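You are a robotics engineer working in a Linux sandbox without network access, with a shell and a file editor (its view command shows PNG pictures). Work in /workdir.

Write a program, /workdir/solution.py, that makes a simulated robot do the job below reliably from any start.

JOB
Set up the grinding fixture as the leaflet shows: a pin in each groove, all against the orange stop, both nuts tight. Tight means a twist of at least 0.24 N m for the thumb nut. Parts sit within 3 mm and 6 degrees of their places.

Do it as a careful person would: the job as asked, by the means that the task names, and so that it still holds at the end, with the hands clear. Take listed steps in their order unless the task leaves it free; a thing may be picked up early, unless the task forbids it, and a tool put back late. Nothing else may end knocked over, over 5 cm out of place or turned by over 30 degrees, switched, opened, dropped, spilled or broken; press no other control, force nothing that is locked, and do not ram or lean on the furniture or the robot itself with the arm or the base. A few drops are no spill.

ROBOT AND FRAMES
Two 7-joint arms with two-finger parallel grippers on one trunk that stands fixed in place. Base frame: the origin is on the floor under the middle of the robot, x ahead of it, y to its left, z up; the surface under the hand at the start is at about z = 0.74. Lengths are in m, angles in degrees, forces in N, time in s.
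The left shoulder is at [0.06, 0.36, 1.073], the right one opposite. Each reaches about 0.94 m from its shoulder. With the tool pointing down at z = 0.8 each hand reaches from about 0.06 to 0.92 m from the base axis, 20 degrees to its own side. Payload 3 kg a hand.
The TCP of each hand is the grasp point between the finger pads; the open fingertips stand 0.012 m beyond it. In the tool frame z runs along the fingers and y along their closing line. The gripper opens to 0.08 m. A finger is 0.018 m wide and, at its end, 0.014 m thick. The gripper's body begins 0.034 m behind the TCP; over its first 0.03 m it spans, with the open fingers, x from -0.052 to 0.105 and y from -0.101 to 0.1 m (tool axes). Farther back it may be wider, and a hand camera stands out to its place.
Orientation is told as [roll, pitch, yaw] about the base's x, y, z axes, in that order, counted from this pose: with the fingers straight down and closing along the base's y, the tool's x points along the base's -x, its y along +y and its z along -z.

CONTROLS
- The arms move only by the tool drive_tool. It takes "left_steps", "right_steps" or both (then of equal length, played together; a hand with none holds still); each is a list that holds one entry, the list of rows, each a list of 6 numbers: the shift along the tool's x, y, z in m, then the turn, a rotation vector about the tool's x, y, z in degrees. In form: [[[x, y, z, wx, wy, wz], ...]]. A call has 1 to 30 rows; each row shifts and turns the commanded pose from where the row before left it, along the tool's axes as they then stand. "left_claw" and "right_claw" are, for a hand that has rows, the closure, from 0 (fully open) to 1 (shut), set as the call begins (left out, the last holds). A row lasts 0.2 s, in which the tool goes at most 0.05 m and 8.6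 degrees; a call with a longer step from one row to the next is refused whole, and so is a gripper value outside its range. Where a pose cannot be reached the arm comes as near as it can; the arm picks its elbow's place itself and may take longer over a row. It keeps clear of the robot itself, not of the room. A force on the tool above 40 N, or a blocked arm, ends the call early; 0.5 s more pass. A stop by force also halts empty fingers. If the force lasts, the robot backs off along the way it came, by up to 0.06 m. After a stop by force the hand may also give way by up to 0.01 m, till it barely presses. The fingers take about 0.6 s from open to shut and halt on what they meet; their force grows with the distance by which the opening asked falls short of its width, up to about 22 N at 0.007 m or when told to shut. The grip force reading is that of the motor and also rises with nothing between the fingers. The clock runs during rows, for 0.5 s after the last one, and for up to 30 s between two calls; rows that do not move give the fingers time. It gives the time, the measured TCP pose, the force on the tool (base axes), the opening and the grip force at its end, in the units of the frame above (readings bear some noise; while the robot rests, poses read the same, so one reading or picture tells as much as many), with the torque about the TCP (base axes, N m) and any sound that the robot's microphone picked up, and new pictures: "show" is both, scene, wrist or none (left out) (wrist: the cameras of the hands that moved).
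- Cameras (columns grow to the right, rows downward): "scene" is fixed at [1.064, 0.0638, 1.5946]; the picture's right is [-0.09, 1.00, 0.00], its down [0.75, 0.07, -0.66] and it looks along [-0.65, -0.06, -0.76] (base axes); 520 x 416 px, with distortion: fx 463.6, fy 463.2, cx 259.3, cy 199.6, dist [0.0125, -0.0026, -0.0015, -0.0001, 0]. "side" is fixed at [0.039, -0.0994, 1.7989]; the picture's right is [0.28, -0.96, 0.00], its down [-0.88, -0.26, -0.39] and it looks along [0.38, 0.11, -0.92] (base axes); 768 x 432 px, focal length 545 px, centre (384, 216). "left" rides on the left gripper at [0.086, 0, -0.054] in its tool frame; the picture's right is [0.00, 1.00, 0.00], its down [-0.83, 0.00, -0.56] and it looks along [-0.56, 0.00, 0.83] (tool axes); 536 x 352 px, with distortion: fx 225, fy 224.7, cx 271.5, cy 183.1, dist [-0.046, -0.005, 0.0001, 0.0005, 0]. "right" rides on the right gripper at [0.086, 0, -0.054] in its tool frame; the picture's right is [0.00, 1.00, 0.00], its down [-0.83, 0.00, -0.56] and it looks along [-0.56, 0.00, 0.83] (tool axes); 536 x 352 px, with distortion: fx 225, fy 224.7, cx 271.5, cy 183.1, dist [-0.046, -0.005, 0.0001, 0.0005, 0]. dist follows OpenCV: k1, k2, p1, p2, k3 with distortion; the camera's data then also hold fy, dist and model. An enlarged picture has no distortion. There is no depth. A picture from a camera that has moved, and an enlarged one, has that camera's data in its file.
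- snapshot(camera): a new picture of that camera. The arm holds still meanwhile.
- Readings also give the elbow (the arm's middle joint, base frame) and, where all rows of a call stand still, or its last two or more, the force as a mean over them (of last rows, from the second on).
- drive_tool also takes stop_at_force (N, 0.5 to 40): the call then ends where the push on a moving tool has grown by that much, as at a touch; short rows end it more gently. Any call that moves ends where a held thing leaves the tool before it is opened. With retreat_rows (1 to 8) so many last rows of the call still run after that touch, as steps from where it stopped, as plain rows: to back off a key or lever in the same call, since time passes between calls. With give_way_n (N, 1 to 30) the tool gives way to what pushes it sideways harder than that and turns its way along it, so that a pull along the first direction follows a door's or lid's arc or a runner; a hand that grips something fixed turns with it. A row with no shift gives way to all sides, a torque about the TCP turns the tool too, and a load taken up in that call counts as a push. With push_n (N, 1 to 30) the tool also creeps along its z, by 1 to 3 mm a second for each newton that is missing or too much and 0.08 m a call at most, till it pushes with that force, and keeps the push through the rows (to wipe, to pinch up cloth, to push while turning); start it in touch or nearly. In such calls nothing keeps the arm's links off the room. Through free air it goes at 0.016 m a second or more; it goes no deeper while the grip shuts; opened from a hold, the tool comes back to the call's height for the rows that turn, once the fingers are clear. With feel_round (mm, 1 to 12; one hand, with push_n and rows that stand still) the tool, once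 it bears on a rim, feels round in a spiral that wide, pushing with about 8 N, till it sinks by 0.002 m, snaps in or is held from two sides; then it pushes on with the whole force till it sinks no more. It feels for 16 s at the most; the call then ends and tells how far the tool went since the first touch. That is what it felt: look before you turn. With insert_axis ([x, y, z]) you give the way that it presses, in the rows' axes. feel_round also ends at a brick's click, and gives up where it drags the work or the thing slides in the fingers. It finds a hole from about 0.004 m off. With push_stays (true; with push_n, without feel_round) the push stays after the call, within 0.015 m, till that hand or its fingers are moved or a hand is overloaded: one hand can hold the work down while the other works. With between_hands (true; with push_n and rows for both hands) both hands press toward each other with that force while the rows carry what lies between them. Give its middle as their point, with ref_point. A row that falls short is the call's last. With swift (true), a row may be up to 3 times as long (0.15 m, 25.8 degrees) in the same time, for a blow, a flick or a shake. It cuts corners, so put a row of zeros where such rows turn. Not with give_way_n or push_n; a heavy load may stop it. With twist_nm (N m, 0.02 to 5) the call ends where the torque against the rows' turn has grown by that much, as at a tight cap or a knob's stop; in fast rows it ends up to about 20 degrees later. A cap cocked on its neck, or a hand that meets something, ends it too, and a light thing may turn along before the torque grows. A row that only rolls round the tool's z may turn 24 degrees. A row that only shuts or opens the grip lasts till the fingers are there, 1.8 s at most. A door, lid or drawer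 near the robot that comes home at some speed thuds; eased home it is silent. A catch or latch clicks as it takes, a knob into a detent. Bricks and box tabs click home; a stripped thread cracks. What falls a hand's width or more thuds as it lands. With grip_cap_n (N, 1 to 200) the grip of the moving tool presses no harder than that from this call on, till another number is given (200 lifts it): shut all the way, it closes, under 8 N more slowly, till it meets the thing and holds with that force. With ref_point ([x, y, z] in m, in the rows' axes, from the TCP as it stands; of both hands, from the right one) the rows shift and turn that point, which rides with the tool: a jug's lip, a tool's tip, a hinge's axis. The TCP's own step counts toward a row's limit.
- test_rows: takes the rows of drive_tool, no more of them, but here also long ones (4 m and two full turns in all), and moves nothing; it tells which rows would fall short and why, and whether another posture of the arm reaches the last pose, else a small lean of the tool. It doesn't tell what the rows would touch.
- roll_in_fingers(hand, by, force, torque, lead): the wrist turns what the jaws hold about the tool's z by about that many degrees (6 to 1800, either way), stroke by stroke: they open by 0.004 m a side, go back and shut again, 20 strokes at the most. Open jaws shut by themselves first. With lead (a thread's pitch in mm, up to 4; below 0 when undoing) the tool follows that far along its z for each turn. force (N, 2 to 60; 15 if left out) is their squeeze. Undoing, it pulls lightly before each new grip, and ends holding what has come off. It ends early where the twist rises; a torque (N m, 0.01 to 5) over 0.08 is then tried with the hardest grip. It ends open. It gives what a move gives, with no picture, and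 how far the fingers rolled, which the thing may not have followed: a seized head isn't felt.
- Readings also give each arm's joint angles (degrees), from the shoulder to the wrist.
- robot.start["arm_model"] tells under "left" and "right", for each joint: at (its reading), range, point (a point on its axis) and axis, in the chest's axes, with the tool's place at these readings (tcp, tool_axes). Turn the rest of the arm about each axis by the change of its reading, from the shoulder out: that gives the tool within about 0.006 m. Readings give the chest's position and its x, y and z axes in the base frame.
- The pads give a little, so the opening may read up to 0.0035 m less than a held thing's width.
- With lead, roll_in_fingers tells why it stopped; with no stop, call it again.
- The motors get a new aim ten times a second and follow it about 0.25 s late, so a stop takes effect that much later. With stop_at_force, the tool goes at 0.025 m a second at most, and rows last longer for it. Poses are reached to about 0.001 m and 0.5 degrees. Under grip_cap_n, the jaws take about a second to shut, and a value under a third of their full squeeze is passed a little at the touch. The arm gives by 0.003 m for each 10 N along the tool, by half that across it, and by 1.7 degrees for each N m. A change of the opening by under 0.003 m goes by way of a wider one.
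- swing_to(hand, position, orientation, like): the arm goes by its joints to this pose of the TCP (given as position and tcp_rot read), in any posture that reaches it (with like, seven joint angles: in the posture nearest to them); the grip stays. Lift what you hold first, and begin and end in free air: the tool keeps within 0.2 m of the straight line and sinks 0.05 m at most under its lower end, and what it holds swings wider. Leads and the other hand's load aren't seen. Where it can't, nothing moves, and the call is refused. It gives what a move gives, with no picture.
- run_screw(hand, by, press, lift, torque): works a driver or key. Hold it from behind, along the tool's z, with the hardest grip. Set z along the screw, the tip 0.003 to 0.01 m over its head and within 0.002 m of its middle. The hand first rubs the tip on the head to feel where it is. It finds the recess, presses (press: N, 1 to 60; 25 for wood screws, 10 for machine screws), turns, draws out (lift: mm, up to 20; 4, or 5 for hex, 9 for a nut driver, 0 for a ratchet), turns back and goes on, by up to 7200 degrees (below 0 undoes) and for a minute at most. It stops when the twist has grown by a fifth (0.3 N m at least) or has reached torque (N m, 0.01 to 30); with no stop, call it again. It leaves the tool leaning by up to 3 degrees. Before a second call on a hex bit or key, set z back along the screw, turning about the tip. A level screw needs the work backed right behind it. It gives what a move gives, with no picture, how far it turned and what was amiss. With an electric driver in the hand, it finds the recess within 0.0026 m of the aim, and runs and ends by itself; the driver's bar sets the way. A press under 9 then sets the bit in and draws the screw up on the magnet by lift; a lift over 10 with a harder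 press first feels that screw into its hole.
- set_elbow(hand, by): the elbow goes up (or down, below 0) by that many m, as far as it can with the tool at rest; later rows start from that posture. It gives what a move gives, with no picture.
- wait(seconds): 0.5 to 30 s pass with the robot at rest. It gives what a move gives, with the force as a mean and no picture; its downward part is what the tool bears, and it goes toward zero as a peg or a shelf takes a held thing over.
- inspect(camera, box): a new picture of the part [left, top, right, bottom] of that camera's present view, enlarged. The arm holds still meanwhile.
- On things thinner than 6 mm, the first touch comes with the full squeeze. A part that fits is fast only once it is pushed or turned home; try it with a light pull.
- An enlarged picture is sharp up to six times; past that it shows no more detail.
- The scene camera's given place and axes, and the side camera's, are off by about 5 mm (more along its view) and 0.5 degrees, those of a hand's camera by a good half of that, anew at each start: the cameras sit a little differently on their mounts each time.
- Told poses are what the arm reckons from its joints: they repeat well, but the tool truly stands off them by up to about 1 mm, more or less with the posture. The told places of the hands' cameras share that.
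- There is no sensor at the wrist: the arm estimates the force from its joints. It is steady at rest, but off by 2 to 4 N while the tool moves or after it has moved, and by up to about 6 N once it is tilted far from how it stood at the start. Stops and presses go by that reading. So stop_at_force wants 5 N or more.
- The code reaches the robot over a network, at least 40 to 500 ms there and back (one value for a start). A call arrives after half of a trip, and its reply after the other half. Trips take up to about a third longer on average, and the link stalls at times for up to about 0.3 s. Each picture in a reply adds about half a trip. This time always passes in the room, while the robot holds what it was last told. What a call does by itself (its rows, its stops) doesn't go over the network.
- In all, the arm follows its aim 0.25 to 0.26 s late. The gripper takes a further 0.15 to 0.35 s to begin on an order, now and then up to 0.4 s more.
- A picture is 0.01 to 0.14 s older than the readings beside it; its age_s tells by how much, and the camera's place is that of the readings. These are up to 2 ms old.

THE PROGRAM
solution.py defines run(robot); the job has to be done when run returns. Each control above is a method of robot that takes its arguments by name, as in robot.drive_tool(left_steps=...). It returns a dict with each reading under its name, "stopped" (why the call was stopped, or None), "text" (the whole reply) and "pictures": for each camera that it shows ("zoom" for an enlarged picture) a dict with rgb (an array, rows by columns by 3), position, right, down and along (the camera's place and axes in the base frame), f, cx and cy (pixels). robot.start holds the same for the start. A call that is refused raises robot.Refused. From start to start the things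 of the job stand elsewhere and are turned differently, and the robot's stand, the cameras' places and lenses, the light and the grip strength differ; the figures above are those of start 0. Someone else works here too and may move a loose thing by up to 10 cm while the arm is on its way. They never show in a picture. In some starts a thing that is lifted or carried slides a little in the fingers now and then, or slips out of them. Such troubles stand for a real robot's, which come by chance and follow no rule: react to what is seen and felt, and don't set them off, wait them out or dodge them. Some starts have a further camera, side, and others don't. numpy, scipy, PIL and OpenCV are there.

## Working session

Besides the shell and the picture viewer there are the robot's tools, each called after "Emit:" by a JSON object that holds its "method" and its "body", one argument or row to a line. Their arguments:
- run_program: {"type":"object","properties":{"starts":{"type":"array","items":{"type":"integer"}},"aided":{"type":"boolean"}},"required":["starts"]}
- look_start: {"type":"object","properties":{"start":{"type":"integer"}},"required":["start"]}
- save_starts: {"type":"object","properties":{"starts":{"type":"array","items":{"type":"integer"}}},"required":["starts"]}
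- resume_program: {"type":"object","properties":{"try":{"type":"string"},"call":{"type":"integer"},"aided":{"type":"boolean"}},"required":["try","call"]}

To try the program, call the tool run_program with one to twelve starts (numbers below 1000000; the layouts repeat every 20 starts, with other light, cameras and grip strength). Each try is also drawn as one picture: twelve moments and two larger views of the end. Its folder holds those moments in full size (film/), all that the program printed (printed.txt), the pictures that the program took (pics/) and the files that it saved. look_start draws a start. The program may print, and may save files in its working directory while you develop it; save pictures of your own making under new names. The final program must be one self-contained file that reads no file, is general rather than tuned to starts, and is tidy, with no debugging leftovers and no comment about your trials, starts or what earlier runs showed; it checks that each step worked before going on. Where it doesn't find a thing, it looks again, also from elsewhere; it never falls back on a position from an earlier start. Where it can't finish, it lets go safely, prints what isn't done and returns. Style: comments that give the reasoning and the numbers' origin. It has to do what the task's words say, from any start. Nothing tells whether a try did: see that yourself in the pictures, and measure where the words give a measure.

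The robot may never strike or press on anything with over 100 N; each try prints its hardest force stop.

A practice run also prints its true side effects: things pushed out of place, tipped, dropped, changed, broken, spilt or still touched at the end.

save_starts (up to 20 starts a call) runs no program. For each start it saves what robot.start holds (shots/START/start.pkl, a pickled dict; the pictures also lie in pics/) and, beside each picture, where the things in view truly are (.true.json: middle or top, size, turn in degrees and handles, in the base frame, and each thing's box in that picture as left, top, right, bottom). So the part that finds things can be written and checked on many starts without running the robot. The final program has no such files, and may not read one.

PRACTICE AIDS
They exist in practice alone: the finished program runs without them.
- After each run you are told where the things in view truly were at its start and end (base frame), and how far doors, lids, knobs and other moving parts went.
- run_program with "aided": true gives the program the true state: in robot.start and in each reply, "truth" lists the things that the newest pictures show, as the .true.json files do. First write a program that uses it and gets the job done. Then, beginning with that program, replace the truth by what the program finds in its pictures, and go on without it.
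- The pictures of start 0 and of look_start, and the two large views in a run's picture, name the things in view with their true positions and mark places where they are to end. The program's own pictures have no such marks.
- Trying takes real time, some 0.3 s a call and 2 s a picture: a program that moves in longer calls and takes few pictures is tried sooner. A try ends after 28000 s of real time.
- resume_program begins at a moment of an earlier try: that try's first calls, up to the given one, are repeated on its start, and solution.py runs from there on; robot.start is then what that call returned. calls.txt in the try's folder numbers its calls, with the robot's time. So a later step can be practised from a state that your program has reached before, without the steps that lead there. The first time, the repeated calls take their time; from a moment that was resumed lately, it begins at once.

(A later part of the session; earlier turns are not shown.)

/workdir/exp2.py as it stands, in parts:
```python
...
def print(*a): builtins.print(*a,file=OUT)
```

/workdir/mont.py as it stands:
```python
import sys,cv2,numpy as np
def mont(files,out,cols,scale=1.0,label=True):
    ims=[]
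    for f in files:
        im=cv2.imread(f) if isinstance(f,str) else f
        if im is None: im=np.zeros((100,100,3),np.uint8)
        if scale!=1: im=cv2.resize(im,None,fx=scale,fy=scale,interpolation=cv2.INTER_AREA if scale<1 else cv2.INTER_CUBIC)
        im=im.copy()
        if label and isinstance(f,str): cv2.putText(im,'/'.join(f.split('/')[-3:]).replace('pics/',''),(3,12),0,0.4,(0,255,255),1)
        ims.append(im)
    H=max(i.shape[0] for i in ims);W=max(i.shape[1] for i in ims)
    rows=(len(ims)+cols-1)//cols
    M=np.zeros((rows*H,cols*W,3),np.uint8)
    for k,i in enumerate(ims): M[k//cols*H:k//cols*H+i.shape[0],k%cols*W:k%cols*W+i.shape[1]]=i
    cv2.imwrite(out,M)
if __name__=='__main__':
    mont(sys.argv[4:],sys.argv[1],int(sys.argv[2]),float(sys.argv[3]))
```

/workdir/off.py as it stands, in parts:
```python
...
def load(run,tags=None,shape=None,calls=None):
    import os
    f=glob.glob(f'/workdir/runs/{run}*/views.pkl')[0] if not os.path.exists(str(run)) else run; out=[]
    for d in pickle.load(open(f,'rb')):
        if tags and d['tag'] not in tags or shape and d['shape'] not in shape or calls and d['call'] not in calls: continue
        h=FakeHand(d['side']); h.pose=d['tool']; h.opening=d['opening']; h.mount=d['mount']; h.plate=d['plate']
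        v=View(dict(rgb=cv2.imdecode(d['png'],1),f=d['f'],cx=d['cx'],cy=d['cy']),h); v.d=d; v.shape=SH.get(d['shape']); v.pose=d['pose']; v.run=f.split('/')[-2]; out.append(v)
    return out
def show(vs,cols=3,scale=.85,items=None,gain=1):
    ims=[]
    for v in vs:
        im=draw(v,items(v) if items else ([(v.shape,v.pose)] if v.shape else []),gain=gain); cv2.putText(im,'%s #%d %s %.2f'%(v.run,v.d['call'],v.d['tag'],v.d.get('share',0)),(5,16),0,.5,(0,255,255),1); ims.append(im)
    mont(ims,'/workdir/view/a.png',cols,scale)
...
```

```bash
cd /workdir && cat off.py && cat src/h_seek.py && ls runs/028_start60 && cat x_drop.py
```

```text
# offline helpers
import pickle,glob,numpy as np,cv2
src=''.join(open(f).read() for f in sorted(glob.glob('/workdir/src/[a-y]_*.py')))
exec(compile(src,'solution','exec'))
from mont import mont
A=np.radians(34.17)
MOUNT0=np.eye(4); MOUNT0[:3,:3]=np.array([[0,1,0],[-np.cos(A),0,-np.sin(A)],[-np.sin(A),0,np.cos(A)]]).T; MOUNT0[:3,3]=[0.0864,0,-0.0538]
class FakeHand:
    def __init__(s,side): s.side=side; s.mount=MOUNT0.copy(); s.opening=0.08; s.frame=np.eye(4)
    told=property(lambda s:s.pose)
def old(n):
    d=pickle.load(open(f'/workdir/data/s{n}.pkl','rb')); H={k:FakeHand(k) for k in('left','right')}; V=[]
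    for p in d['log']:
        h=H[p['side']]; h.pose=np.eye(4); h.pose[:3,:3]=p['R']; h.pose[:3,3]=p['p']; v=View(p,h); v.tag=p['tag']; V.append(v)
    return d,H,V
def draw(view,items,k=1,blockers=(),gain=1):
    im=cv2.resize(np.clip(view.rgb[...,::-1]*gain,0,255).astype(np.uint8),None,fx=k,fy=k,interpolation=cv2.INTER_CUBIC)
    for shape,pose in items:
        for u in view.edges(shape,pose,blockers)[1]:
            x,y=np.round((u+.5)*k-.5).astype(int); im[y,x]=(0,0,255)
            if k>1: im[y:y+2,x:x+2]=(0,0,255)
    return im
OLD=[0,3,6,7,9,11,12,13,15,17,18,25]
def old_cal(n):
    import os
    d,H,V=old(n); f=f'/workdir/data/cal{n}.pkl'
    if not os.path.exists(f):
        out={}
        for side in('right','left'):
            vs=[v for v in V if v.tag=='cal' and v.hand.side==side]; plate=flat(*d['C'][:2],PLATE_TOP)
            P=[fit_pose([v],PLATE,search_pose(v,PLATE,plate,[.014,.014,.008,0,0,2],pitch=.002),[.004,.004,.004,1,1,1],windows=(2,1.5,1,.7,.5,.4,.4))[0] for v in vs]
            out[side]=solve_mount(vs,P,H[side].mount,plate)[:2]
        pickle.dump(out,open(f,'wb'))
    for side,(m,p) in pickle.load(open(f,'rb')).items(): H[side].mount=m; H[side].plate=p
    return d,H,V
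NAMES={'steel dowel':DOWEL,'orange end stop':STOP,'pin blank':PIN,'grooved vee bar':VEE,'spacer collar':COLLAR,'brass clamp bar':BRASS}
np.set_printoptions(precision=2,suppress=True,linewidth=200)
SH={s.name:s for s in(PLATE,DOWEL,VEE,STOP,PIN,BRASS,COLLAR,NUT,RACK,HOLDER)}
def load(run,tags=None,shape=None,calls=None):
    import os
    f=glob.glob(f'/workdir/runs/{run}*/views.pkl')[0] if not os.path.exists(str(run)) else run; out=[]
    for d in pickle.load(open(f,'rb')):
        if tags and d['tag'] not in tags or shape and d['shape'] not in shape or calls and d['call'] not in calls: continue
        h=FakeHand(d['side']); h.pose=d['tool']; h.opening=d['opening']; h.mount=d['mount']; h.plate=d['plate']
        v=View(dict(rgb=cv2.imdecode(d['png'],1),f=d['f'],cx=d['cx'],cy=d['cy']),h); v.d=d; v.shape=SH.get(d['shape']); v.pose=d['pose']; v.run=f.split('/')[-2]; out.append(v)
    return out
def show(vs,cols=3,scale=.85,items=None,gain=1):
    ims=[]
    for v in vs:
        im=draw(v,items(v) if items else ([(v.shape,v.pose)] if v.shape else []),gain=gain); cv2.putText(im,'%s #%d %s %.2f'%(v.run,v.d['call'],v.d['tag'],v.d.get('share',0)),(5,16),0,.5,(0,255,255),1); ims.append(im)
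    mont(ims,'/workdir/view/a.png',cols,scale)
def things_of(v):
    out=[]
    for n,k,p in v.d['things']:
        S=SH.get(n,LEAFLET)
        out.append((LIES.get(S,[S])[k] if isinstance(k,int) else S if np.allclose(k,np.eye(4)) else S.tipped(turn(*rotation_vector(k))),p))
    return out
def seek_items(v): return [(LIES[v.shape][v.d['lie']],v.pose)] if v.pose is not None else []
LOG=[]
def dev(*a): LOG.append(a)
def keep(*a,**k): pass
def trace(*a): pass
def delta(a,b): return ''
def fmt(v): return ''
class FakeRobot:
    start=pickle.load(open('/workdir/shots/0/start.pkl','rb'))
def set_pose(h,pose,opening=0.08):
    h.reading=dict(h.reading); h.reading[h.side+'_position']=pose[:3,3].copy(); h.reading[h.side+'_tcp_rot']=Rotation.from_matrix((pose@DOWNWARD)[:3,:3]).as_euler('xyz',degrees=True); h.reading[h.side+'_grip_width']=opening
def survey_of(key):
    if isinstance(key,int):
        d,H,V=old_cal(key); return [v for v in V if v.tag=='survey'],H['right'].plate
    V=load(key,['survey'])[:12]; L=load(key,['pick','check'])
    for v in V:
        same=[w for w in L if w.hand.side==v.hand.side]
        if same: v.hand.mount=same[0].hand.mount
    import re
    m=re.search(r'CAL right \S+ \S+ \[(.*?)\] \[(.*?)\]',open(glob.glob(f'/workdir/runs/{key}*/dev.txt')[0]).read()); p=list(map(float,m[1].split()))
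    return V,flat(p[0]/1e3,p[1]/1e3,PLATE_TOP,float(m[2].split()[2]))
def job_of(key):
    V,plate=survey_of(key); j=Job(FakeRobot()); j.survey=lambda:V; j.calibrate=lambda h:flat(*plate[:2,3],PLATE_TOP,heading(plate)); j.find_everything(); return j
LAY={0:0,1:'014_start1',2:'020_start2',3:'020_start3',4:'010_start4',5:25,6:6,7:7,8:'020_start8',9:9,11:11,12:12,13:'020_start13',15:15,17:17,18:18,19:'020_start19'}
def lay_job(n):
    _,fixed,parts,clutter,table,walls=pickle.load(open(f'/workdir/data/lay{n}.pkl','rb')); j=Job(FakeRobot())
    j.fixed={SH.get(k,LEAFLET):p for k,p in fixed.items()}; j.parts=[Part(SH[k],p) for k,p in parts]; j.clutter,j.table,j.walls=clutter,table,walls; return j
def place_of(v):
    pl=Workplace(FakeRobot()); pl.table=np.array([[-1,0,.25],[1,0,-1.02],[0,1,-.62],[0,-1,-.62]])
    for s,p in things_of(v):
        if s in (PLATE,RACK,HOLDER,LEAFLET): pl.fixed[s]=p
        else: pl.parts.append(Part(s,p))
    return pl


# ---------------------------------------------------------------------------------------------
# Finding a part again, however and wherever it lies
# ---------------------------------------------------------------------------------------------

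COLOURS = {DOWEL: GREY, COLLAR: GREY, PIN: GREY, VEE: BLACK, NUT: BLACK, BRASS: YELLOW, STOP: ORANGE}


def resting(shape, relief, spots, yaw):
    """The poses in which the shape comes to rest over the spots, borne at two points of its length."""
    along = np.linspace(-0.45, 0.45, 2 * int(shape.size[0] / 0.014 + 1)) * shape.size[0]
    forward = flat(0, 0, 0, yaw)[:3, 0]
    back, front = np.split(relief.under(spots[:, None] + along[:, None] * forward[:2]), 2, axis=1)
    behind, ahead = np.split(along, 2)
    slopes = ((front[:, None] - back[:, :, None]) / (ahead - behind[:, None]))
    middles = (back[:, :, None] - slopes * behind[:, None]).reshape(len(spots), -1)
    pitch = -np.arctan(slopes.reshape(len(spots), -1)[np.arange(len(spots)), middles.argmax(1)])
    poses = np.tile(np.eye(4), (len(spots), 1, 1))
    poses[:, :3, :3] = Rotation.from_euler("ZY", np.c_[np.full(len(spots), np.radians(yaw)), pitch]).as_matrix()
    poses[:, :3, 3] = np.c_[spots, middles.max(1)]
    if shape.kind is PIN:                # a pin sinks 4 mm into the grooves and into the rack's notches
        sunk = poses[poses[:, 2, 3] > TABLE + 0.02]
        poses = np.vstack([poses, shift(z=-0.004) @ sunk])
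    return poses


def each_apply(poses, points):
    return points @ poses[:, :3, :3].transpose(0, 2, 1) + poses[:, None, :3, 3]


def uncovered(view, boxes, margin):
    """For each pixel: 0 where one of the boxes may show, else 1."""
    mask = np.ones(view.rgb.shape[:2], np.float32)
    for middle, half in boxes:
        pixels = np.clip(view.project(corners([(middle, half + margin)])), -1e4, 1e4)
        cv2.fillConvexPoly(mask, cv2.convexHull(np.rint(pixels).astype(np.int32)), 0)
    return mask


def sightings(place, views):
    """The spots at which a survey shows something that is neither table nor a known thing."""
    xy = Chart(views, *TABLE_AREA, 0.002).xy
    points, total, count = np.dstack([xy, np.full(xy.shape[:2], TABLE + 0.005)]), 0, 0.5
    for view in views:
        pixels = view.project(points)
        shown = sample(uncovered(view, place.known(), 0.006), pixels) * view.inside(pixels)
        total, count = total + shown * (1 - sample(colour_classes(view), pixels)[..., BARE]), count + shown
    strange = (cv2.blur(total / count, (3, 3)) > 0.35) & (place.inland(points) > 0.01)
    _, _, stats, middles = cv2.connectedComponentsWithStats(strange.astype(np.uint8))
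    return [points[int(row), int(column)] for (column, row), area in zip(middles[1:], stats[1:, cv2.CC_STAT_AREA]) if area > 8]


class Search:
    """Pictures of the place round a target, and the things that are known to be there."""

    def __init__(self, place, views, target):
        self.place, self.views, self.target, self.blockers = place, views, target, place.blockers()
        known = list(place.fixed.items()) + [(part.shape, part.pose) for part in place.parts if part.boxes]
        self.things = [(shape, fit_pose(views, shape, pose, (0.002, 0.002, 0, 0, 0, 0.5), windows=(2, 1, 0.5))[0])
                       for shape, pose in known]
        self.boxes = [each for shape, pose in self.things for each in moved(pose, shape.boxes)]
        self.strange = [uncovered(view, self.boxes, 0.004) * (1 - colour_classes(view)[..., BARE]) for view in views]

    def unexplained(self, view, pitch):
        """The view's colour steps without the edges of the known things."""
        size = view.pixel_size(self.target)
        blur = max(1, round(0.5 * pitch / size))
        mask = np.ones(view.rgb.shape[:2], np.float32)
        for shape, pose in self.things:
            _, pixels, normals = view.edges(shape, pose, self.blockers)
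            ends = pixels[:, None] + normals[:, None, ::-1] * [[1, -1], [-1, 1]] * 0.001 / size
            cv2.polylines(mask, list(np.rint(ends).astype(np.int32)), False, 0.02, 2 * blur + 1)
        return view.slopes(blur) * mask[..., None]

    def known_edges(self, view):
        """The points on the known things' edges that face the camera, and how well each of them shows."""
        slopes = view.slopes(max(1, round(0.0005 / view.pixel_size(self.target))))
        points, scores = [np.zeros((0, 3))], [np.zeros(0)]
        for shape, pose in self.things:
            own, pixels, normals = view.edges(shape, pose, self.blockers)
            if len(own):
                points.append(apply(pose, own))
                scores.append(edge_scores(view, slopes, pixels[None], normals)[0])
        return np.vstack(points), np.concatenate(scores)

    def along(self, images, shape, poses):
        """For each of the poses, the mean of the views' images along the part's core."""
        core = np.outer(np.linspace(-0.4, 0.4, 6), (shape.size[0], 0, 0)) + (0, 0, 0.7 * shape.size[2])
        points = each_apply(poses, core)
        return np.mean([sample(image, view.project(points)).mean(1) for view, image in zip(self.views, images)], 0)

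    def candidates(self, kind, radius):
        """(shape, pose) for the best resting poses near the target, by colour and edges in all views."""
        pitch, relief = 0.002 if kind.round else 0.003, Relief(self.boxes, 0)
        spots = np.stack(np.meshgrid(*[np.arange(-radius, radius, pitch)] * 2), -1).reshape(-1, 2)
        spots = spots[(np.linalg.norm(spots, axis=1) < radius) & (self.place.inland(spots + self.target[:2]) > 0)]
        slopes = [self.unexplained(view, pitch) for view in self.views]
        tinted = [np.ascontiguousarray(colour_classes(view)[..., COLOURS[kind]]) for view in self.views]
        found = []
        for shape in LIES[kind] if len(spots) else ():
            span = 360 if kind in (NUT, VEE) and abs(shape.upright[2, 2]) < 0.9 else 180
            for yaw in (0,) if shape.round else np.arange(0, span, np.degrees(2 * pitch / shape.size[0])):
                poses = resting(shape, relief, spots + self.target[:2], yaw)
                colour = self.along(tinted, shape, poses)
                poses, colour = poses[colour > 0.4], colour[colour > 0.4]
                if len(poses) == 0:
                    continue
                scores, typical = [], flat(*self.target, yaw)
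                for view, steps in zip(self.views, slopes):
                    own, directions = shape.seen_from(apply(inverse(typical), view.camera[:3, 3]))
                    own, directions = (each[::1 + len(each) // 80] for each in (own, directions))
                    along = unit(view.project(apply(typical, own + 1e-4 * directions)) - view.project(apply(typical, own)))
                    pixels = view.project(each_apply(poses, own))
                    scores.append(edge_scores(view, steps, pixels, along[:, ::-1] * (-1, 1)).mean(1))
                scores = np.mean(scores, 0) * np.sqrt(colour) + 0.15 * self.along(self.strange, shape, poses)
                found += [(scores[k], shape, poses[k]) for k in np.argsort(-scores)[:300 if shape.round else 10]]
        best = []
        for _, shape, pose in sorted(found, key=lambda each: -each[0]):
            rivals = [other for other_shape, other in best if other_shape is shape]
            if len(rivals) < 6 and all(displacement(shape, pose, other) > 0.008 for other in rivals):
                best.append((shape, pose))
        return best

    def recognise(self, kind, radius, seats):
        """(score, shape, pose) of what looks most like the part near the target, best first.

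        seats are poses in which the part is in its place or partly so.  An edge that shows speaks for a
        pose, and one that is missing against it; so does an edge of another thing that the part would hide.
        It speaks for a pose, too, if bare table should show there and does not.
        """
        views, blockers = self.views, self.blockers
        slopes, behind = [self.unexplained(view, 0.001) for view in views], [self.known_edges(view) for view in views]
        loose = self.candidates(kind, radius)
        seated = [(kind, seat) for seat in seats if np.linalg.norm(seat[:2, 3] - self.target[:2]) < radius]
        found = []
        for number, (shape, pose) in enumerate(loose + seated):
            roll = 0 if shape.walls and not shape.round else 5
            pose, _ = fit_pose(views, shape, pose, (0.003, 0.003, 0.002, roll, 3, 0 if shape.round else 4), blockers,
                               windows=(3, 2, 1.5, 1, 0.7, 0.5, 0.5))
            core = [(middle, half - 0.4 * half.min()) for middle, half in moved(pose, shape.boxes)]
            if number < len(loose) and kind.round and clearance([(core[0][0], np.zeros(3))], blockers) < 0:
                continue                 # it is a piece of something else, such as a stud
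            seen = [view.edges(shape, pose, blockers)[1:] for view in views]
            count = 30 + sum(len(pixels) for pixels, _ in seen)
            total = sum(edge_scores(view, steps, pixels[None], normals).sum()
                        for view, steps, (pixels, normals) in zip(views, slopes, seen) if len(pixels))
            total -= sum((scores - 0.3)[hidden(view.camera[:3, 3], points, core)].sum()
                         for view, (points, scores) in zip(views, behind))
            score = total / count
            if kind is PIN:
                score += 0.25 * glint(views, pose, blockers) - 0.12
            if shape in MARKS:
                score += 0.3 * (fit_pose(views, MARKS[shape], pose, (0.001, 0.001, 0, 0, 0, 0), blockers)[1] - 0.4)
            found.append((score, count, 0.2 * self.along(self.strange, shape, pose[None])[0], shape, pose))
        most = max((each[1] for each in found), default=1)
        found.sort(key=lambda each: (0.3 - each[0]) * each[1] / most - each[2])
        return [(score + strange, shape, pose) for score, _, strange, shape, pose in found]


def settled(shape, pose):
    """The find as (shape, pose): level if it is on the table, and on its side if it is round and leans far."""
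    if shape.round and pose[2, 2] < 0.6:
        middle, axis = apply(pose, (0, 0, shape.size[2] / 2)), (pose @ shape.upright)[:3, 2]
        yaw, pitch = np.degrees([np.arctan2(axis[1], axis[0]), -np.arcsin(axis[2])])
        shape = LIES[shape.kind][1]
        pose = flat(*middle, yaw) @ turn(y=pitch) @ shift(z=-shape.size[2] / 2)
    on_table = abs(pose[2, 3] - TABLE) < 0.003 and pose[2, 2] > 0.997
    return shape, flat(*pose[:2, 3], TABLE, heading(pose)) if on_table else pose


def count_near(point, others, distance):
    return sum(np.linalg.norm(point - other) < distance for other in others)


def seek(place, part, seats=()):
    """Look for a part round where it was last seen, and then wherever a survey shows something new.

    From near by a part mostly scores over 0.5, while holes and shadows reach 0.35 to 0.45.  So the
    search goes on till it is sure, and a find that came to nothing counts for less the next time.
    """
    kind, searched, suspects = part.shape.kind, [], []

    def look(target, radius):
        views = place.look_round(target, radius + 0.45 * kind.size.max(), 3)
        found = Search(place, views, target).recognise(kind, radius, seats) if views else []
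        things = list(place.fixed.items()) + [(part.shape, part.pose) for part in place.parts if part.boxes]  # DEV
        keep('seek', views, kind, found[0][2] if found else None, share=found[0][0] if found else 0, lie=LIES[kind].index(found[0][1]) if found else 0, target=target, radius=radius, seats=seats, things=[(s.name, s.upright, p) for s, p in things])  # DEV
        dev('SEEK', kind.name, target * 1e3, radius, *[(round(float(s), 2), LIES[kind].index(k), fmt(np.round(p[:3, 3] * 1e3))) for s, k, p in found[:3]])  # DEV
        return found

    def sure_near(spot):
        """A wide look gives suspects, and each of them gets a close look."""
        if count_near(np.r_[spot[:2], TABLE], searched, 0.05):
            return False
        searched.append(np.r_[spot[:2], TABLE])
        tried = []
        for rough, shape, pose in look(searched[-1] + 0.02 * UP, 0.115):
            middle = apply(pose, (0, 0, shape.size[2] / 2))
            if rough < 0.15 or len(tried) == 3 or count_near(middle, tried, 0.02):
                continue
            tried.append(middle)
            for score, shape, pose in look(middle, 0.02 if kind.round else 0.04)[:1]:
                if score > 0.35:
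                    suspects.append((score - 0.06 * count_near(pose[:3, 3], part.finds, 0.02), shape, pose))
                    if suspects[-1][0] > 0.5:
                        return True
        return False

    if not sure_near(part.last_seen):
        views = place.survey()
        place.map_clutter(Chart(views, *TABLE_AREA, 0.003))
        new = sightings(place, views) + [place.fixed[shape][:3, 3] for shape in (PLATE, RACK)]
        dev('NEW', np.array(new)[:, :2].ravel() * 1e3)  # DEV
        any(sure_near(spot) for spot in sorted(new, key=lambda spot: np.linalg.norm(spot - part.last_seen))[:10])
    if not suspects:
        raise Trouble("the %s is nowhere to be seen" % kind.name)
    _, shape, pose = max(suspects, key=lambda suspect: suspect[0])
    part.finds.append(pose[:3, 3])
    part.shape, part.pose = settled(shape, pose)
    place.clutter = [each for each in place.clutter if clearance([each], part.boxes) > 0.002]
calls.txt
dev.txt
film
film.png
pics
printed.txt
solution.py
views.pkl
import random as _r
_call = Hand.call
DROP = {'rng': None, 'plan': {}, 'seen': set(), 'armed': False}
_travel = Workplace.travel
def travel(self, hand, goal, opening=None, alone=True):
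    p = hand.part
    if p is not None and id(p) not in DROP['seen']:
        DROP['seen'].add(id(p)); k = p.shape.kind
        n = DROP.setdefault(k, 0); DROP[k] = n + 1
        DROP['armed'] = n in DROP['plan'].get(k, ())
    return _travel(self, hand, goal, opening, alone)
Workplace.travel = travel
def call(self, rows, opening=None, **options):
    if DROP['armed'] and self.part and options.get('stop_at_force') == 15:
        DROP['armed'] = False; n = max(2, int(len(rows) * DROP['rng'].uniform(0.1, 0.9)))
        _call(self, rows[:n], opening, **options)
        part, self.part = self.part, None
        _call(self, [STILL], part.shape.size[1] + 0.005); _call(self, [STILL] * 3); _call(self, [STILL], 0)
        dev('FORCED', part.shape.name, n, len(rows), (self.pose @ self.held)[:3, 3] * 1e3)
        self.part = part; self.check_load('left the tool')
        return _call(self, rows[n:], opening, **options)
    return _call(self, rows, opening, **options)
Hand.call = call
normal_run = real_run
def real_run(robot):
    rng = DROP['rng'] = _r.Random(int(robot.start['pictures']['left']['rgb'].sum()))
    total = {DOWEL: 4, VEE: 2, STOP: 1, PIN: 6, BRASS: 1, COLLAR: 2, NUT: 2}
    for k in rng.sample(list(total), 3): DROP['plan'][k] = (rng.randrange(total[k]),)
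    dev('DROPS', {k.name: v for k, v in DROP['plan'].items()})
    normal_run(robot)
_step = Job.step
def step(self):
    if DEV_CALLS[0] > 1250: raise RuntimeError('cap')
    _step(self)
Job.step = step
```

```bash
cd /workdir && sed -n 572,586p runs/028_start60/dev.txt | sed -E "s/ J \[.*E \[[^]]*\]//" | cut -c1-150; cat > t51.py <<'E'
from off import *
import sys
run=sys.argv[1]; tag=sys.argv[2]; k=int(sys.argv[3])
ds=pickle.load(open(glob.glob(f'/workdir/runs/{run}*/views.pkl')[0],'rb'))
calls=[d['call'] for d in ds if d['tag']==tag]; u=sorted(set(calls)); print(u); del ds
V=load(run,[tag],calls=[u[k]])
show(V,cols=3,scale=1.0,items=lambda v:[])
E
python3 t51.py 028_start60 plate 2
```

```text
   #523 t1274 r [ 628.  -224.2  756.4] [0.2, 0.1, 128.5] F [2.1, 0.4, 0.0] w 0.029 {'stop_at_force': 10}  
   #524 t1275 r [ 628.  -224.1  756.5] [0.1, 0.1, 128.6] F [2.2, -0.3, -0.6] w 0.022 {'right_claw': 1.0}  
   #525 t1289 r [536.3  14.8 864.7] [0.3, 0.1, 90.7] F [0.8, 0.3, -6.3] w 0.022 {'stop_at_force': 15}  
   #526 t1290 r [536.2  14.8 864.8] [0.3, 0.0, 90.7] F [0.6, 0.2, -0.3] w 0.027 {'right_claw': 0.6625000000000001}  
   #527 t1292 r [536.2  14.8 864.8] [0.3, 0.0, 90.7] F [0.7, 0.3, 0.1] w 0.027 {}  
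   #528 t1293 r [536.2  14.8 864.8] [0.3, 0.0, 90.7] F [0.9, 0.8, -0.2] w 0.000 {'right_claw': 1.0}  
FORCED brass bar 28 32 [536.12  14.39 848.13]
TROUBLE the brass bar slipped out of the fingers
   #530 t1299 r [ 360.1 -409.8 1079. ] [0.1, -0.3, 0.1] F [1.6, 1.2, -1.9] w 0.000 {}  
   #531 t1300 r [ 360.3 -409.9 1079.8] [0.1, -0.3, 0.1] F [-0.7, 1.1, -0.8] w 0.000 SWING  
   #532 t1307 l [466.6  39.7 917.9] [-0.4, 19.4, -174.1] F [-0.1, -3.7, -2.2] w 0.080 {'left_claw': 0.0}  
   #533 t1309 l [470.6  26.5 891.9] [-0.4, 20.0, -179.8] F [0.9, -0.7, -0.3] w 0.080 {'left_claw': 0.0}  
   #535 t1315 l [527.6  17.  904.8] [-0.2, -0.4, -89.9] F [1.7, -1.6, 0.3] w 0.080 {'left_claw': 0.0}  
   #537 t1320 l [538.6  22.  904.7] [0.2, -0.1, 0.1] F [0.7, -3.1, -0.2] w 0.080 {'left_claw': 0.0}  
PLATE 0.820 [ 0.09 -0.2   0.  ][-0.    0.    0.04]
[97, 243, 538, 959, 1116]
```

View /workdir/view/a.png

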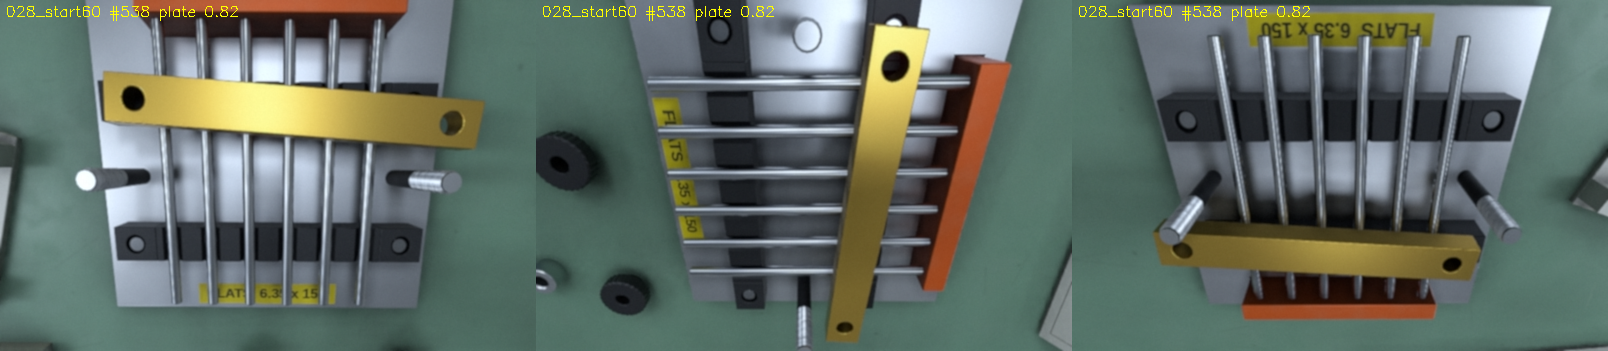

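```bash
cd /workdir && grep -n -E "TROUBLE|SEEK|FORCED|PUT|NEW|NUDGE|PLAN pin" runs/028_start79/dev.txt | cut -c1-150 | head -50
```

```text
133:FORCED dowel 16 35 [503.7  370.74 778.16]
134:TROUBLE the dowel slipped out of the fingers
158:SEEK dowel [503.7  370.74 760.  ] 0.115 (0.56, 0, '[504. 371. 755.]') (0.34, 1, '[585. 292. 767.]') (0.3, 1, '[576. 318. 767.]')
164:SEEK dowel [503.78 371.04 771.23] 0.020 (0.6, 0, '[504. 371. 757.]') (0.37, 1, '[504. 361. 755.]') (0.35, 0, '[491. 375. 755.]')
233:FORCED stop 32 42 [735.27  14.55 787.82]
234:TROUBLE the stop slipped out of the fingers
264:SEEK stop [735.27  14.55 760.  ] 0.115 (0.95, 1, '[761.  16. 740.]') (0.82, 1, '[764.  16. 739.]') (0.78, 1, '[764.  16. 741.]')
270:SEEK stop [761.18  15.8  746.66] 0.040 (0.95, 1, '[761.  16. 740.]') (0.81, 1, '[762.  15. 740.]') (0.78, 1, '[762.  16. 740.]')
273:NUDGE stop left 7.099 0.880 [ 0.37  0.18 -0.  ][ 0.    0.   -0.17] [-80.   0.   0.][0. 0. 0.]
288:PUT stop 3.322 31 [ 780. -125.  740.] -90.000
295:TROUBLE there is no free way for the right hand
328:PUT stop 0.090 1 [ 780. -125.  740.] 90.000
366:PLAN pin left 1.698 [-69.   0.   7.] lean -0.000 at [654.16 235.26 764.16]
392:PLAN pin left 1.699 [-69.   0.   7.] lean -0.000 at [650.3  263.42 764.16]
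416:PLAN pin left 1.738 [-69.   0.   7.] lean -0.000 at [635.64 288.41 764.16]
441:PLAN pin left 1.690 [-69.   0.   7.] lean -0.000 at [612.56 369.19 764.16]
465:PLAN pin left 1.750 [-69.   0.   7.] lean -0.000 at [632.17 316.53 764.16]
476:FORCED pin 10 45 [631.33 258.44 806.46]
477:TROUBLE the pin slipped out of the fingers
505:SEEK pin [631.33 258.44 760.  ] 0.115 (0.36, 0, '[650. 261. 744.]') (0.35, 0, '[638. 281. 746.]') (0.28, 0, '[633. 279. 758.]')
511:SEEK pin [649.96 260.83 747.5 ] 0.040 (0.42, 0, '[649. 259. 746.]') (0.33, 0, '[642. 266. 750.]') (0.29, 0, '[629. 283. 756.]')
518:SEEK pin [638.   280.7  748.67] 0.040 (0.43, 0, '[649. 259. 745.]') (0.27, 0, '[633. 280. 748.]') (0.25, 0, '[629. 282. 755.]')
525:SEEK pin [669.4  298.03 759.33] 0.040 (0.39, 0, '[639. 275. 750.]') (0.23, 0, '[633. 286. 756.]') (0.24, 0, '[671. 300. 759.]')
536:NEW [ 652.    -58.    690.    210.    966.    500.    986.   -354.    992.   -466.    629.69   74.98  634.48  302.9 ]
544:SEEK pin [690. 210. 760.] 0.115 (0.34, 0, '[655. 256. 746.]') (0.31, 0, '[629. 283. 756.]') (0.22, 0, '[650. 261. 744.]')
552:SEEK pin [654.52 255.6  748.81] 0.040 (0.48, 0, '[648. 260. 750.]') (0.48, 0, '[653. 257. 747.]') (0.39, 0, '[648. 263. 747.]')
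559:SEEK pin [629.84 282.72 759.26] 0.040 (0.54, 0, '[650. 260. 746.]') (0.35, 0, '[640. 277. 749.]') (0.29, 0, '[635. 281. 747.]')
565:PLAN pin left 0.157 [ 0.  0. 13.] lean -0.000 at [625.76 344.14 764.21]
572:PUT pin 0.100 1 [755. 300. 740.] 90.000
577:TROUBLE no hand can get at the pin
600:SEEK pin [646.91 263.14 760.  ] 0.115 (0.37, 0, '[651. 261. 745.]') (0.33, 0, '[638. 279. 747.]') (0.32, 0, '[674. 300. 746.]')
606:SEEK pin [650.65 261.18 748.61] 0.040 (0.51, 0, '[652. 261. 746.]') (0.48, 0, '[650. 260. 745.]') (0.34, 0, '[656. 251. 746.]')
613:SEEK pin [638.29 279.12 750.38] 0.040 (0.53, 0, '[650. 259. 746.]') (0.29, 0, '[671. 300. 745.]') (0.26, 0, '[630. 284. 746.]')
620:SEEK pin [673.95 299.83 749.35] 0.040 (0.28, 0, '[674. 300. 748.]') (0.26, 0, '[672. 300. 745.]') (0.22, 0, '[664. 325. 745.]')
632:NEW [ 652.    -56.    692.    210.    918.    498.    934.   -372.    629.69   74.98  634.56  302.87]
640:SEEK pin [692. 210. 760.] 0.115 (0.39, 0, '[651. 261. 745.]') (0.36, 0, '[631. 285. 745.]') (0.32, 0, '[629. 282. 745.]')
647:SEEK pin [651.09 260.86 748.37] 0.040 (0.49, 0, '[650. 260. 745.]') (0.49, 0, '[651. 261. 745.]') (0.33, 0, '[644. 266. 749.]')
654:SEEK pin [631.26 284.46 748.67] 0.040 (0.48, 0, '[649. 259. 745.]') (0.36, 0, '[651. 259. 746.]') (0.25, 0, '[632. 285. 747.]')
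661:SEEK pin [674.24 300.62 744.7 ] 0.040 (0.26, 0, '[672. 300. 745.]') (0.26, 0, '[668. 325. 748.]') (0.22, 0, '[677. 298. 749.]')
669:SEEK pin [629.69  74.98 760.  ] 0.115 (0.44, 0, '[623.  63. 774.]') (0.22, 0, '[626.  66. 774.]') (0.09, 0, '[633.  40. 768.]')
675:SEEK pin [623.25  63.3  776.82] 0.040 (0.34, 0, '[627.  44. 776.]') (0.32, 0, '[631.  65. 776.]') (0.31, 0, '[628.  66. 776.]')
681:SEEK pin [632.06  43.48 782.15] 0.040 (0.4, 0, '[628.  64. 774.]') (0.34, 0, '[628.  66. 781.]') (0.16, 0, '[628.  61. 779.]')
689:SEEK pin [652. -56. 760.] 0.115 (0.23, 0, '[633.  38. 777.]') (0.23, 0, '[630.  51. 780.]') (0.21, 0, '[630.  29. 778.]')
699:SEEK pin [632.46  38.36 779.89] 0.040 (0.4, 0, '[628.  63. 774.]') (0.38, 0, '[628.  42. 775.]') (0.35, 0, '[627.  42. 775.]')
700:SEEK pin [918. 498. 760.] 0.115
701:SEEK pin [ 934. -372.  760.] 0.115
706:TROUBLE no hand can get at the pin
732:SEEK pin [649.49 259.92 760.  ] 0.115 (0.4, 0, '[651. 261. 745.]') (0.32, 0, '[673. 300. 747.]') (0.31, 0, '[633. 278. 756.]')
738:SEEK pin [651.26 260.74 748.26] 0.040 (0.49, 0, '[650. 260. 745.]') (0.33, 0, '[653. 262. 747.]') (0.32, 0, '[629. 283. 747.]')
745:SEEK pin [672.97 299.75 750.12] 0.040 (0.22, 0, '[677. 301. 746.]') (0.25, 0, '[638. 283. 748.]') (0.22, 0, '[664. 325. 746.]')
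```

```bash
cd /workdir && sed -n 597,613p runs/028_start79/dev.txt | grep -o "#[0-9]*" | tr '\n' ' '; cat > t52.py <<'E'
from off import *
import sys
run=sys.argv[1]; tag=sys.argv[2]; ks=[int(a) for a in sys.argv[3:]]
ds=pickle.load(open(glob.glob(f'/workdir/runs/{run}*/views.pkl')[0],'rb'))
calls=[d['call'] for d in ds if d['tag']==tag]; u=sorted(set(calls)); print(u[:30]); del ds
V=load(run,[tag],calls=[u[k] for k in ks])
show(V,cols=3,scale=1.0,items=seek_items)
E
python3 t52.py 028_start79 seek 12 13; grep -n -A12 "^RACK" src/b_shapes.py | head -40
```

```text
#503 #504 #506 #508 #509 #511 #512 #514 #516 #517 #518 #520 #521 #523 [122, 130, 211, 219, 402, 410, 419, 428, 459, 469, 478, 507, 515, 524, 533, 565, 574, 583, 592, 602, 610, 618, 628, 640, 662, 670, 679, 688, 719, 729]
166:RACK_PLACES = (np.arange(6) - 2.5) * 0.028
167:RACK_BED = 0.0238                        # height of a pin's underside in the rack
168:RACK = Shape("pin rack", (0.110, 0.174, 0.028),
169-             [outline(sorted((a * 0.041, a * 0.055)), (max(y - 0.0085, -0.087), min(y + 0.0085, 0.087)), 0.028)
170-              for a in (-1, 1) for y in (np.arange(7) - 3) * 0.028],
171-             boxes=[box((-0.062, 0.062), (-0.087, 0.087), (0, 0.008))]
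172-             + [box((a * 0.041, a * 0.055), (-0.087, 0.087), (0, 0.028)) for a in (-1, 1)])
173-
174-# The leaflet's frame lies on the middle of its foot; it is 0.42 m wide and leans back by 31 degrees.
175-LEAFLET = Shape("leaflet", (0.02, 0.42, 0.0), [straight((0, -0.21, 0), (0, 0.21, 0), UP)],
176-                boxes=moved(turn(y=31), [box((0, 0.03), (-0.212, 0.212), (0, 0.30))])
177-                + [box((0.06, 0.30), (-0.212, 0.212), (0, 0.09)), box((0.14, 0.25), (-0.212, 0.212), (0, 0.23))])
```

View /workdir/view/a.png

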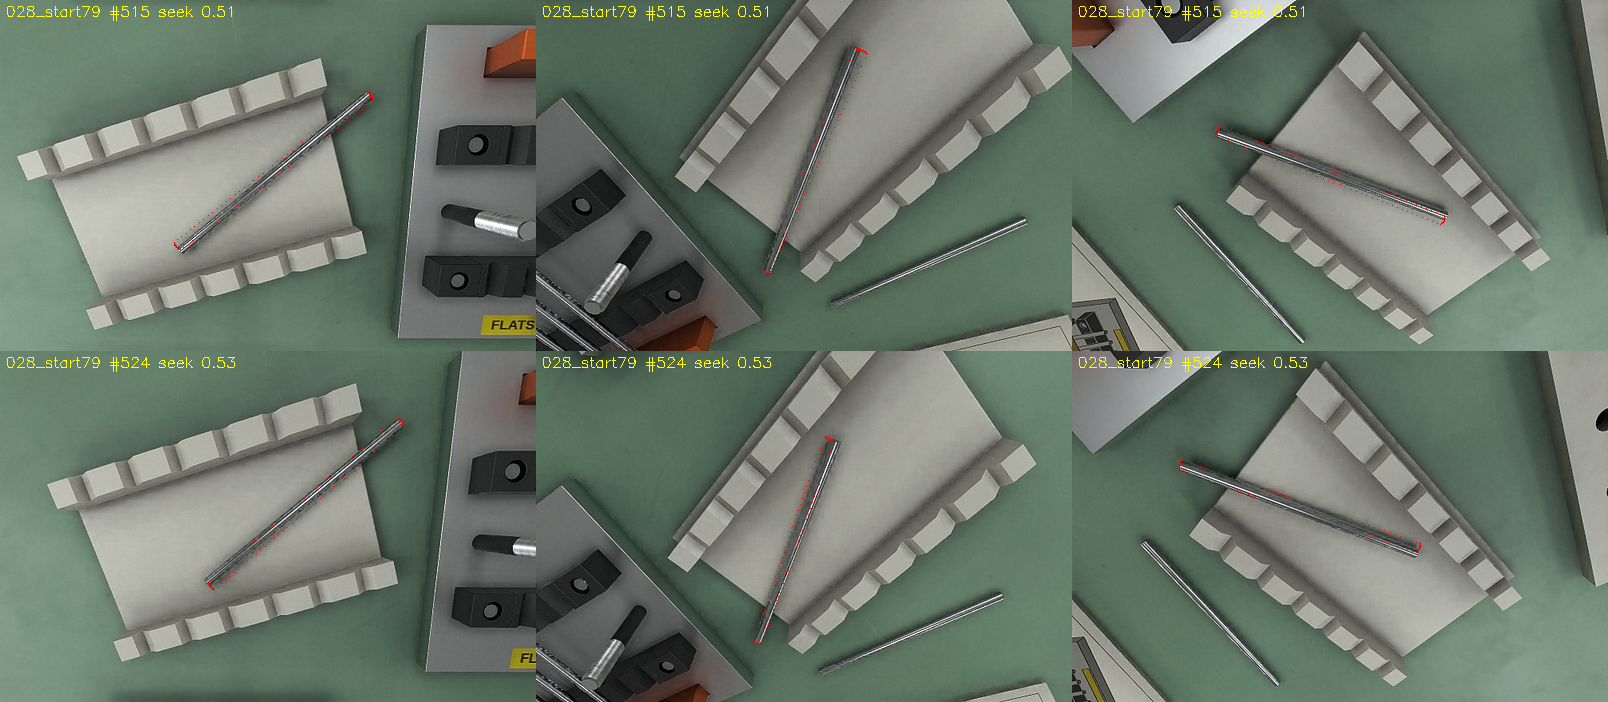

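```bash
cd /workdir && grep -n -E "TURN|TIGHTEN|TROUBLE" runs/028_start63/dev.txt | awk '/TIGHTEN/{f=1} f' | cut -c1-120 | head -44; echo; grep -h -E "TURN|TIGHTEN|TROUBLE" runs/028_start62/dev.txt | awk '/TIGHTEN/{f=1} f' | cut -c1-120 | head -20
```

```text
852:TIGHTEN at call 706
859:TURN 140.000 140.200 [0.06, 0.26, -0.25] 21.600 False
864:TURN 140.000 139.900 [0.16, 0.18, -0.17] 20.900 False
869:TURN 140.000 140.100 [0.2, -0.2, -0.1] 20.500 False
874:TURN 140.000 139.800 [0.19, -0.09, -0.14] 20.800 False
877:TIGHTEN at call 726
884:TURN 140.000 68.800 [-0.11, 0.15, -0.03] 20.100 True
887:TIGHTEN at call 734
895:TURN 100 100.101 [-0.31, 0.22, -0.32] 18.600 False
900:TURN 60 59.700 [0.19, -0.12, -0.24] 20.400 False
905:TURN 100 100.100 [-0.05, 0.32, -0.38] 20.700 False
910:TURN 60 60.000 [0.18, 0.05, -0.04] 21.400 False
915:TURN 100 100.301 [-0.15, 0.1, -0.35] 21.400 False
920:TURN 60 59.800 [0.31, 0.12, -0.03] 21.100 False
925:TURN 100 100.300 [0.22, -0.13, -0.25] 21.100 False
930:TURN 60 59.800 [-0.06, 0.11, -0.07] 21.100 False
933:TROUBLE a thumb nut does not come tight
970:TIGHTEN at call 793
975:TURN 100 99.900 [0.16, 0.35, -0.27] 20.700 False
980:TURN 60 59.600 [0.22, 0.12, -0.03] 20.900 False
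985:TURN 100 100.199 [0.05, 0.11, -0.11] 21.200 False
990:TURN 60 59.599 [0.05, 0.02, 0.08] 20.500 False
995:TURN 100 99.699 [0.22, 0.11, -0.11] 20.600 False
1000:TURN 60 60.000 [0.3, 0.29, 0.04] 21.200 False
1005:TURN 100 99.898 [0.19, -0.2, -0.21] 20.200 False
1010:TURN 60 59.800 [-0.33, 0.13, -0.09] 20.600 False
1013:TROUBLE a thumb nut does not come tight
1048:TIGHTEN at call 847
1053:TURN 100 99.900 [0.14, 0.17, -0.18] 20.800 False
1058:TURN 60 59.800 [0.13, 0.0, 0.03] 21.000 False
1063:TURN 100 100.199 [0.11, -0.28, -0.07] 21.100 False
1068:TURN 60 60.000 [0.08, 0.01, -0.14] 20.900 False
1073:TURN 100 100.098 [-0.09, 0.04, -0.15] 20.800 False
1078:TURN 60 59.599 [0.08, -0.11, -0.02] 21.200 False
1083:TURN 100 99.900 [0.25, -0.01, -0.08] 21.100 False
1088:TURN 60 59.799 [0.47, 0.05, 0.0] 20.900 False
1091:TROUBLE a thumb nut does not come tight
1126:TIGHTEN at call 901
1131:TURN 100 99.999 [0.2, 0.27, -0.1] 21.500 False
1136:TURN 60 59.700 [0.02, 0.14, 0.04] 20.700 False
1141:TURN 100 99.600 [0.22, 0.11, -0.12] 20.800 False
1146:TURN 60 60.099 [0.09, 0.17, -0.14] 20.700 False
1151:TURN 100 99.800 [0.18, 0.2, -0.07] 21.200 False
1156:TURN 60 59.499 [0.1, 0.08, 0.07] 20.600 False

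TIGHTEN at call 662
TURN 140.000 139.902 [0.01, -0.1, 0.13] 21.100 False
TURN 140.000 60.399 [0.01, -0.36, 0.09] 21.200 True
TIGHTEN at call 675
TURN 140.000 140.000 [0.11, 0.19, 0.16] 21.100 False
TURN 140.000 9.600 [0.04, -0.07, 0.13] 20.800 True
TIGHTEN at call 688
TURN 100 99.800 [-0.08, 0.11, 0.01] 21.500 False
TURN 60 12.700 [-0.09, -0.06, -0.11] 21.500 True
TIGHTEN at call 700
TURN 100 99.499 [-0.14, 0.2, 0.3] 21.100 False
TURN 60 32.400 [-0.01, 0.1, 0.02] 21.200 True
```

```bash
cd /workdir && cat x_nut.py | head -40; sed -n 887,912p runs/028_start63/dev.txt | sed -E "s/ E \[[^]]*\]//" | cut -c1-175; grep -n -E "TURN|TIGHTEN|TROUBLE" runs/028_start63/dev.txt | tail -14 | cut -c1-100
```

```text
def real_run(robot):
    robot.start['pictures']={'right':robot.snapshot(camera='right')['pictures']['right']}; h=Hand(robot,'right'); top=h.pose
    def M(): return h.reading['right_moment'][2]
    def roll(deg,per,lead=1.5e-3,**k):
        n=int(round(abs(deg)/per)); y0=h.yaw(h.pose)
        st=h.call([[0,0,lead*deg/n/360,0,0,deg/n]]*n+[STILL]*2,**k)
        return '%.0f/%.2f%s'%(y0-h.yaw(h.pose),M(),'S' if st else '')
    def state(): return 'z%.1f F%s'%(h.pose[2,3]*1e3,fmt(h.reading['right_contact_force']))
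    def back(to,z):
        h.set_fingers(0.044); h.move(tool_pose((top[0,3],top[1,3],z),to)); m=M(); h.set_fingers(0); return 'm0 %.2f %.2f'%(m,M())
    az=h.wrist(top)[2]; hi=az+45+140
    z=top[2,3]
    print(roll(170,20),state()); z-=170/360*1.5e-3
    for i in range(7):
        b=back(hi,z); r=roll(280,20,twist_nm=0.3); z-=280/360*1.5e-3; print(b,r,state())
        if 'S' in r: break
    print(back(hi,z),[roll(15,3) for i in range(14)],state())
    print(back(az+45,z),[roll(-4,1) for i in range(10)],state())
TIGHTEN at call 734
   #735 t2129 l [ 579.4 -100.3  879.1] [-0.1, 0.0, -14.3] F [0.3, -1.7, 0.4] w 0.047 J [22, 41, 24, 92, -20, 52, 38] ELBOW  
   #736 t2134 l [ 357.6  408.  1079.4] [0.1, -0.1, 0.1] F [0.2, -1.6, 2.5] w 0.047 J [-9, -47, 0, 158, 0, 68, -9] {}  
   #737 t2141 r [518.7 -74.1 936. ] [0.0, -0.1, 162.0] F [1.6, -0.8, 0.9] w 0.045 J [35, 9, -3, 128, 1, 42, -131] {'right_claw': 0.42500000000000004}  
   #738 t2145 r [578.4  51.9 859.3] [0.1, -0.4, -136.5] F [2.9, 0.6, 2.3] w 0.045 J [33, 35, 6, 101, -6, 45, -182] {'right_claw': 0.42500000000000004}  
   #739 t2146 r [579.6  52.4 830.1] [-0.2, 0.3, -136.5] F [1.5, -1.1, 2.8] w 0.045 J [32, 38, 7, 101, -6, 41, -182] {}  
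   #740 t2148 r [579.8  52.1 830.2] [-0.2, 0.3, -136.5] F [1.7, -0.7, 1.7] w 0.034 J [32, 38, 7, 101, -6, 41, -182] {'right_claw': 1.0}  
   #741 t2153 r [579.7  52.2 830.5] [0.0, -0.4, 123.4] F [0.6, 0.4, 3.1] w 0.033 J [49, 39, -12, 100, 12, 42, -92] {}  
TURN 100 100.101 [-0.31, 0.22, -0.32] 18.600 False
   #742 t2155 r [579.6  52.2 830.5] [0.0, -0.4, 123.5] F [1.8, 0.9, 1.0] w 0.047 J [49, 39, -12, 100, 12, 42, -92] {'right_claw': 0.42500000000000004}  
   #743 t2159 r [579.8  52.5 830.6] [0.1, 0.2, -136.6] F [1.3, 0.1, 2.5] w 0.047 J [32, 38, 6, 101, -6, 41, -181] {}  
   #744 t2160 r [579.9  52.3 830.6] [0.1, 0.2, -136.6] F [1.7, 0.1, 2.0] w 0.034 J [32, 38, 6, 101, -6, 41, -181] {'right_claw': 1.0}  
   #745 t2165 r [579.6  52.1 830.6] [0.0, -0.1, 163.7] F [0.7, 0.9, 0.9] w 0.034 J [43, 38, -4, 101, 4, 42, -128] {'twist_nm': 0.28}  
TURN 60 59.700 [0.19, -0.12, -0.24] 20.400 False
   #746 t2166 r [579.6  52.1 830.6] [0.0, -0.1, 163.2] F [0.5, 0.9, 0.7] w 0.045 J [43, 38, -5, 101, 4, 42, -128] {'right_claw': 0.42500000000000004}  
   #747 t2169 r [579.5  52.8 830.3] [0.1, 0.4, -136.5] F [0.9, 0.2, 1.3] w 0.045 J [33, 38, 6, 101, -5, 41, -182] {}  
   #748 t2171 r [580.   52.3 830.4] [0.0, 0.4, -136.6] F [2.0, -1.9, 1.6] w 0.034 J [33, 38, 6, 101, -5, 41, -182] {'right_claw': 1.0}  
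   #749 t2176 r [579.2  52.3 830.4] [0.0, 0.1, 123.3] F [1.8, 0.1, 2.6] w 0.033 J [50, 39, -13, 100, 12, 42, -92] {}  
TURN 100 100.100 [-0.05, 0.32, -0.38] 20.700 False
   #750 t2177 r [579.2  52.3 830.4] [0.0, 0.1, 123.3] F [1.9, 0.3, 1.2] w 0.047 J [50, 39, -13, 100, 12, 42, -92] {'right_claw': 0.42500000000000004}  
   #751 t2181 r [581.1  52.  830.3] [0.1, 0.1, -136.4] F [1.6, -1.5, 1.5] w 0.047 J [33, 38, 6, 100, -6, 42, -182] {}  
   #752 t2183 r [580.2  52.9 830.4] [0.0, 0.0, -136.4] F [-0.3, 0.5, 1.7] w 0.034 J [33, 38, 6, 100, -6, 42, -182] {'right_claw': 1.0}  
   #753 t2187 r [580.5  51.6 830.3] [0.0, 0.1, 163.6] F [1.9, -2.7, 1.4] w 0.034 J [43, 38, -5, 100, 5, 41, -128] {'twist_nm': 0.28}  
TURN 60 60.000 [0.18, 0.05, -0.04] 21.400 False
   #754 t2189 r [580.2  52.4 830.2] [0.0, 0.1, 163.6] F [1.1, 0.0, 1.7] w 0.045 J [43, 38, -5, 100, 5, 42, -128] {'right_claw': 0.42500000000000004}  
   #755 t2192 r [580.7  52.1 830.4] [-0.3, 0.2, -136.6] F [0.7, 0.6, 0.1] w 0.045 J [32, 38, 7, 100, -6, 41, -182] {}  
1166:TURN 60 59.801 [0.36, -0.14, -0.09] 21.100 False
1169:TROUBLE a thumb nut does not come tight
1204:TIGHTEN at call 955
1209:TURN 100 99.999 [0.17, 0.14, -0.01] 21.000 False
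1214:TURN 60 59.800 [0.01, 0.14, -0.15] 21.200 False
1219:TURN 100 99.799 [0.07, -0.07, -0.15] 21.300 False
1224:TURN 60 59.800 [0.15, 0.15, 0.02] 20.700 False
1229:TURN 100 99.900 [0.19, 0.08, 0.0] 20.700 False
1234:TURN 60 59.600 [0.31, 0.03, 0.05] 21.300 False
1239:TURN 100 99.900 [0.12, -0.25, 0.05] 21.400 False
1244:TURN 60 27.000 [-0.09, -0.12, -0.12] 20.200 True
1247:TIGHTEN at call 989
1255:TURN 100 100.300 [-0.22, 0.13, -0.1] 20.800 False
1260:TURN 60 15.800 [-0.35, -0.02, 0.04] 20.900 True
```

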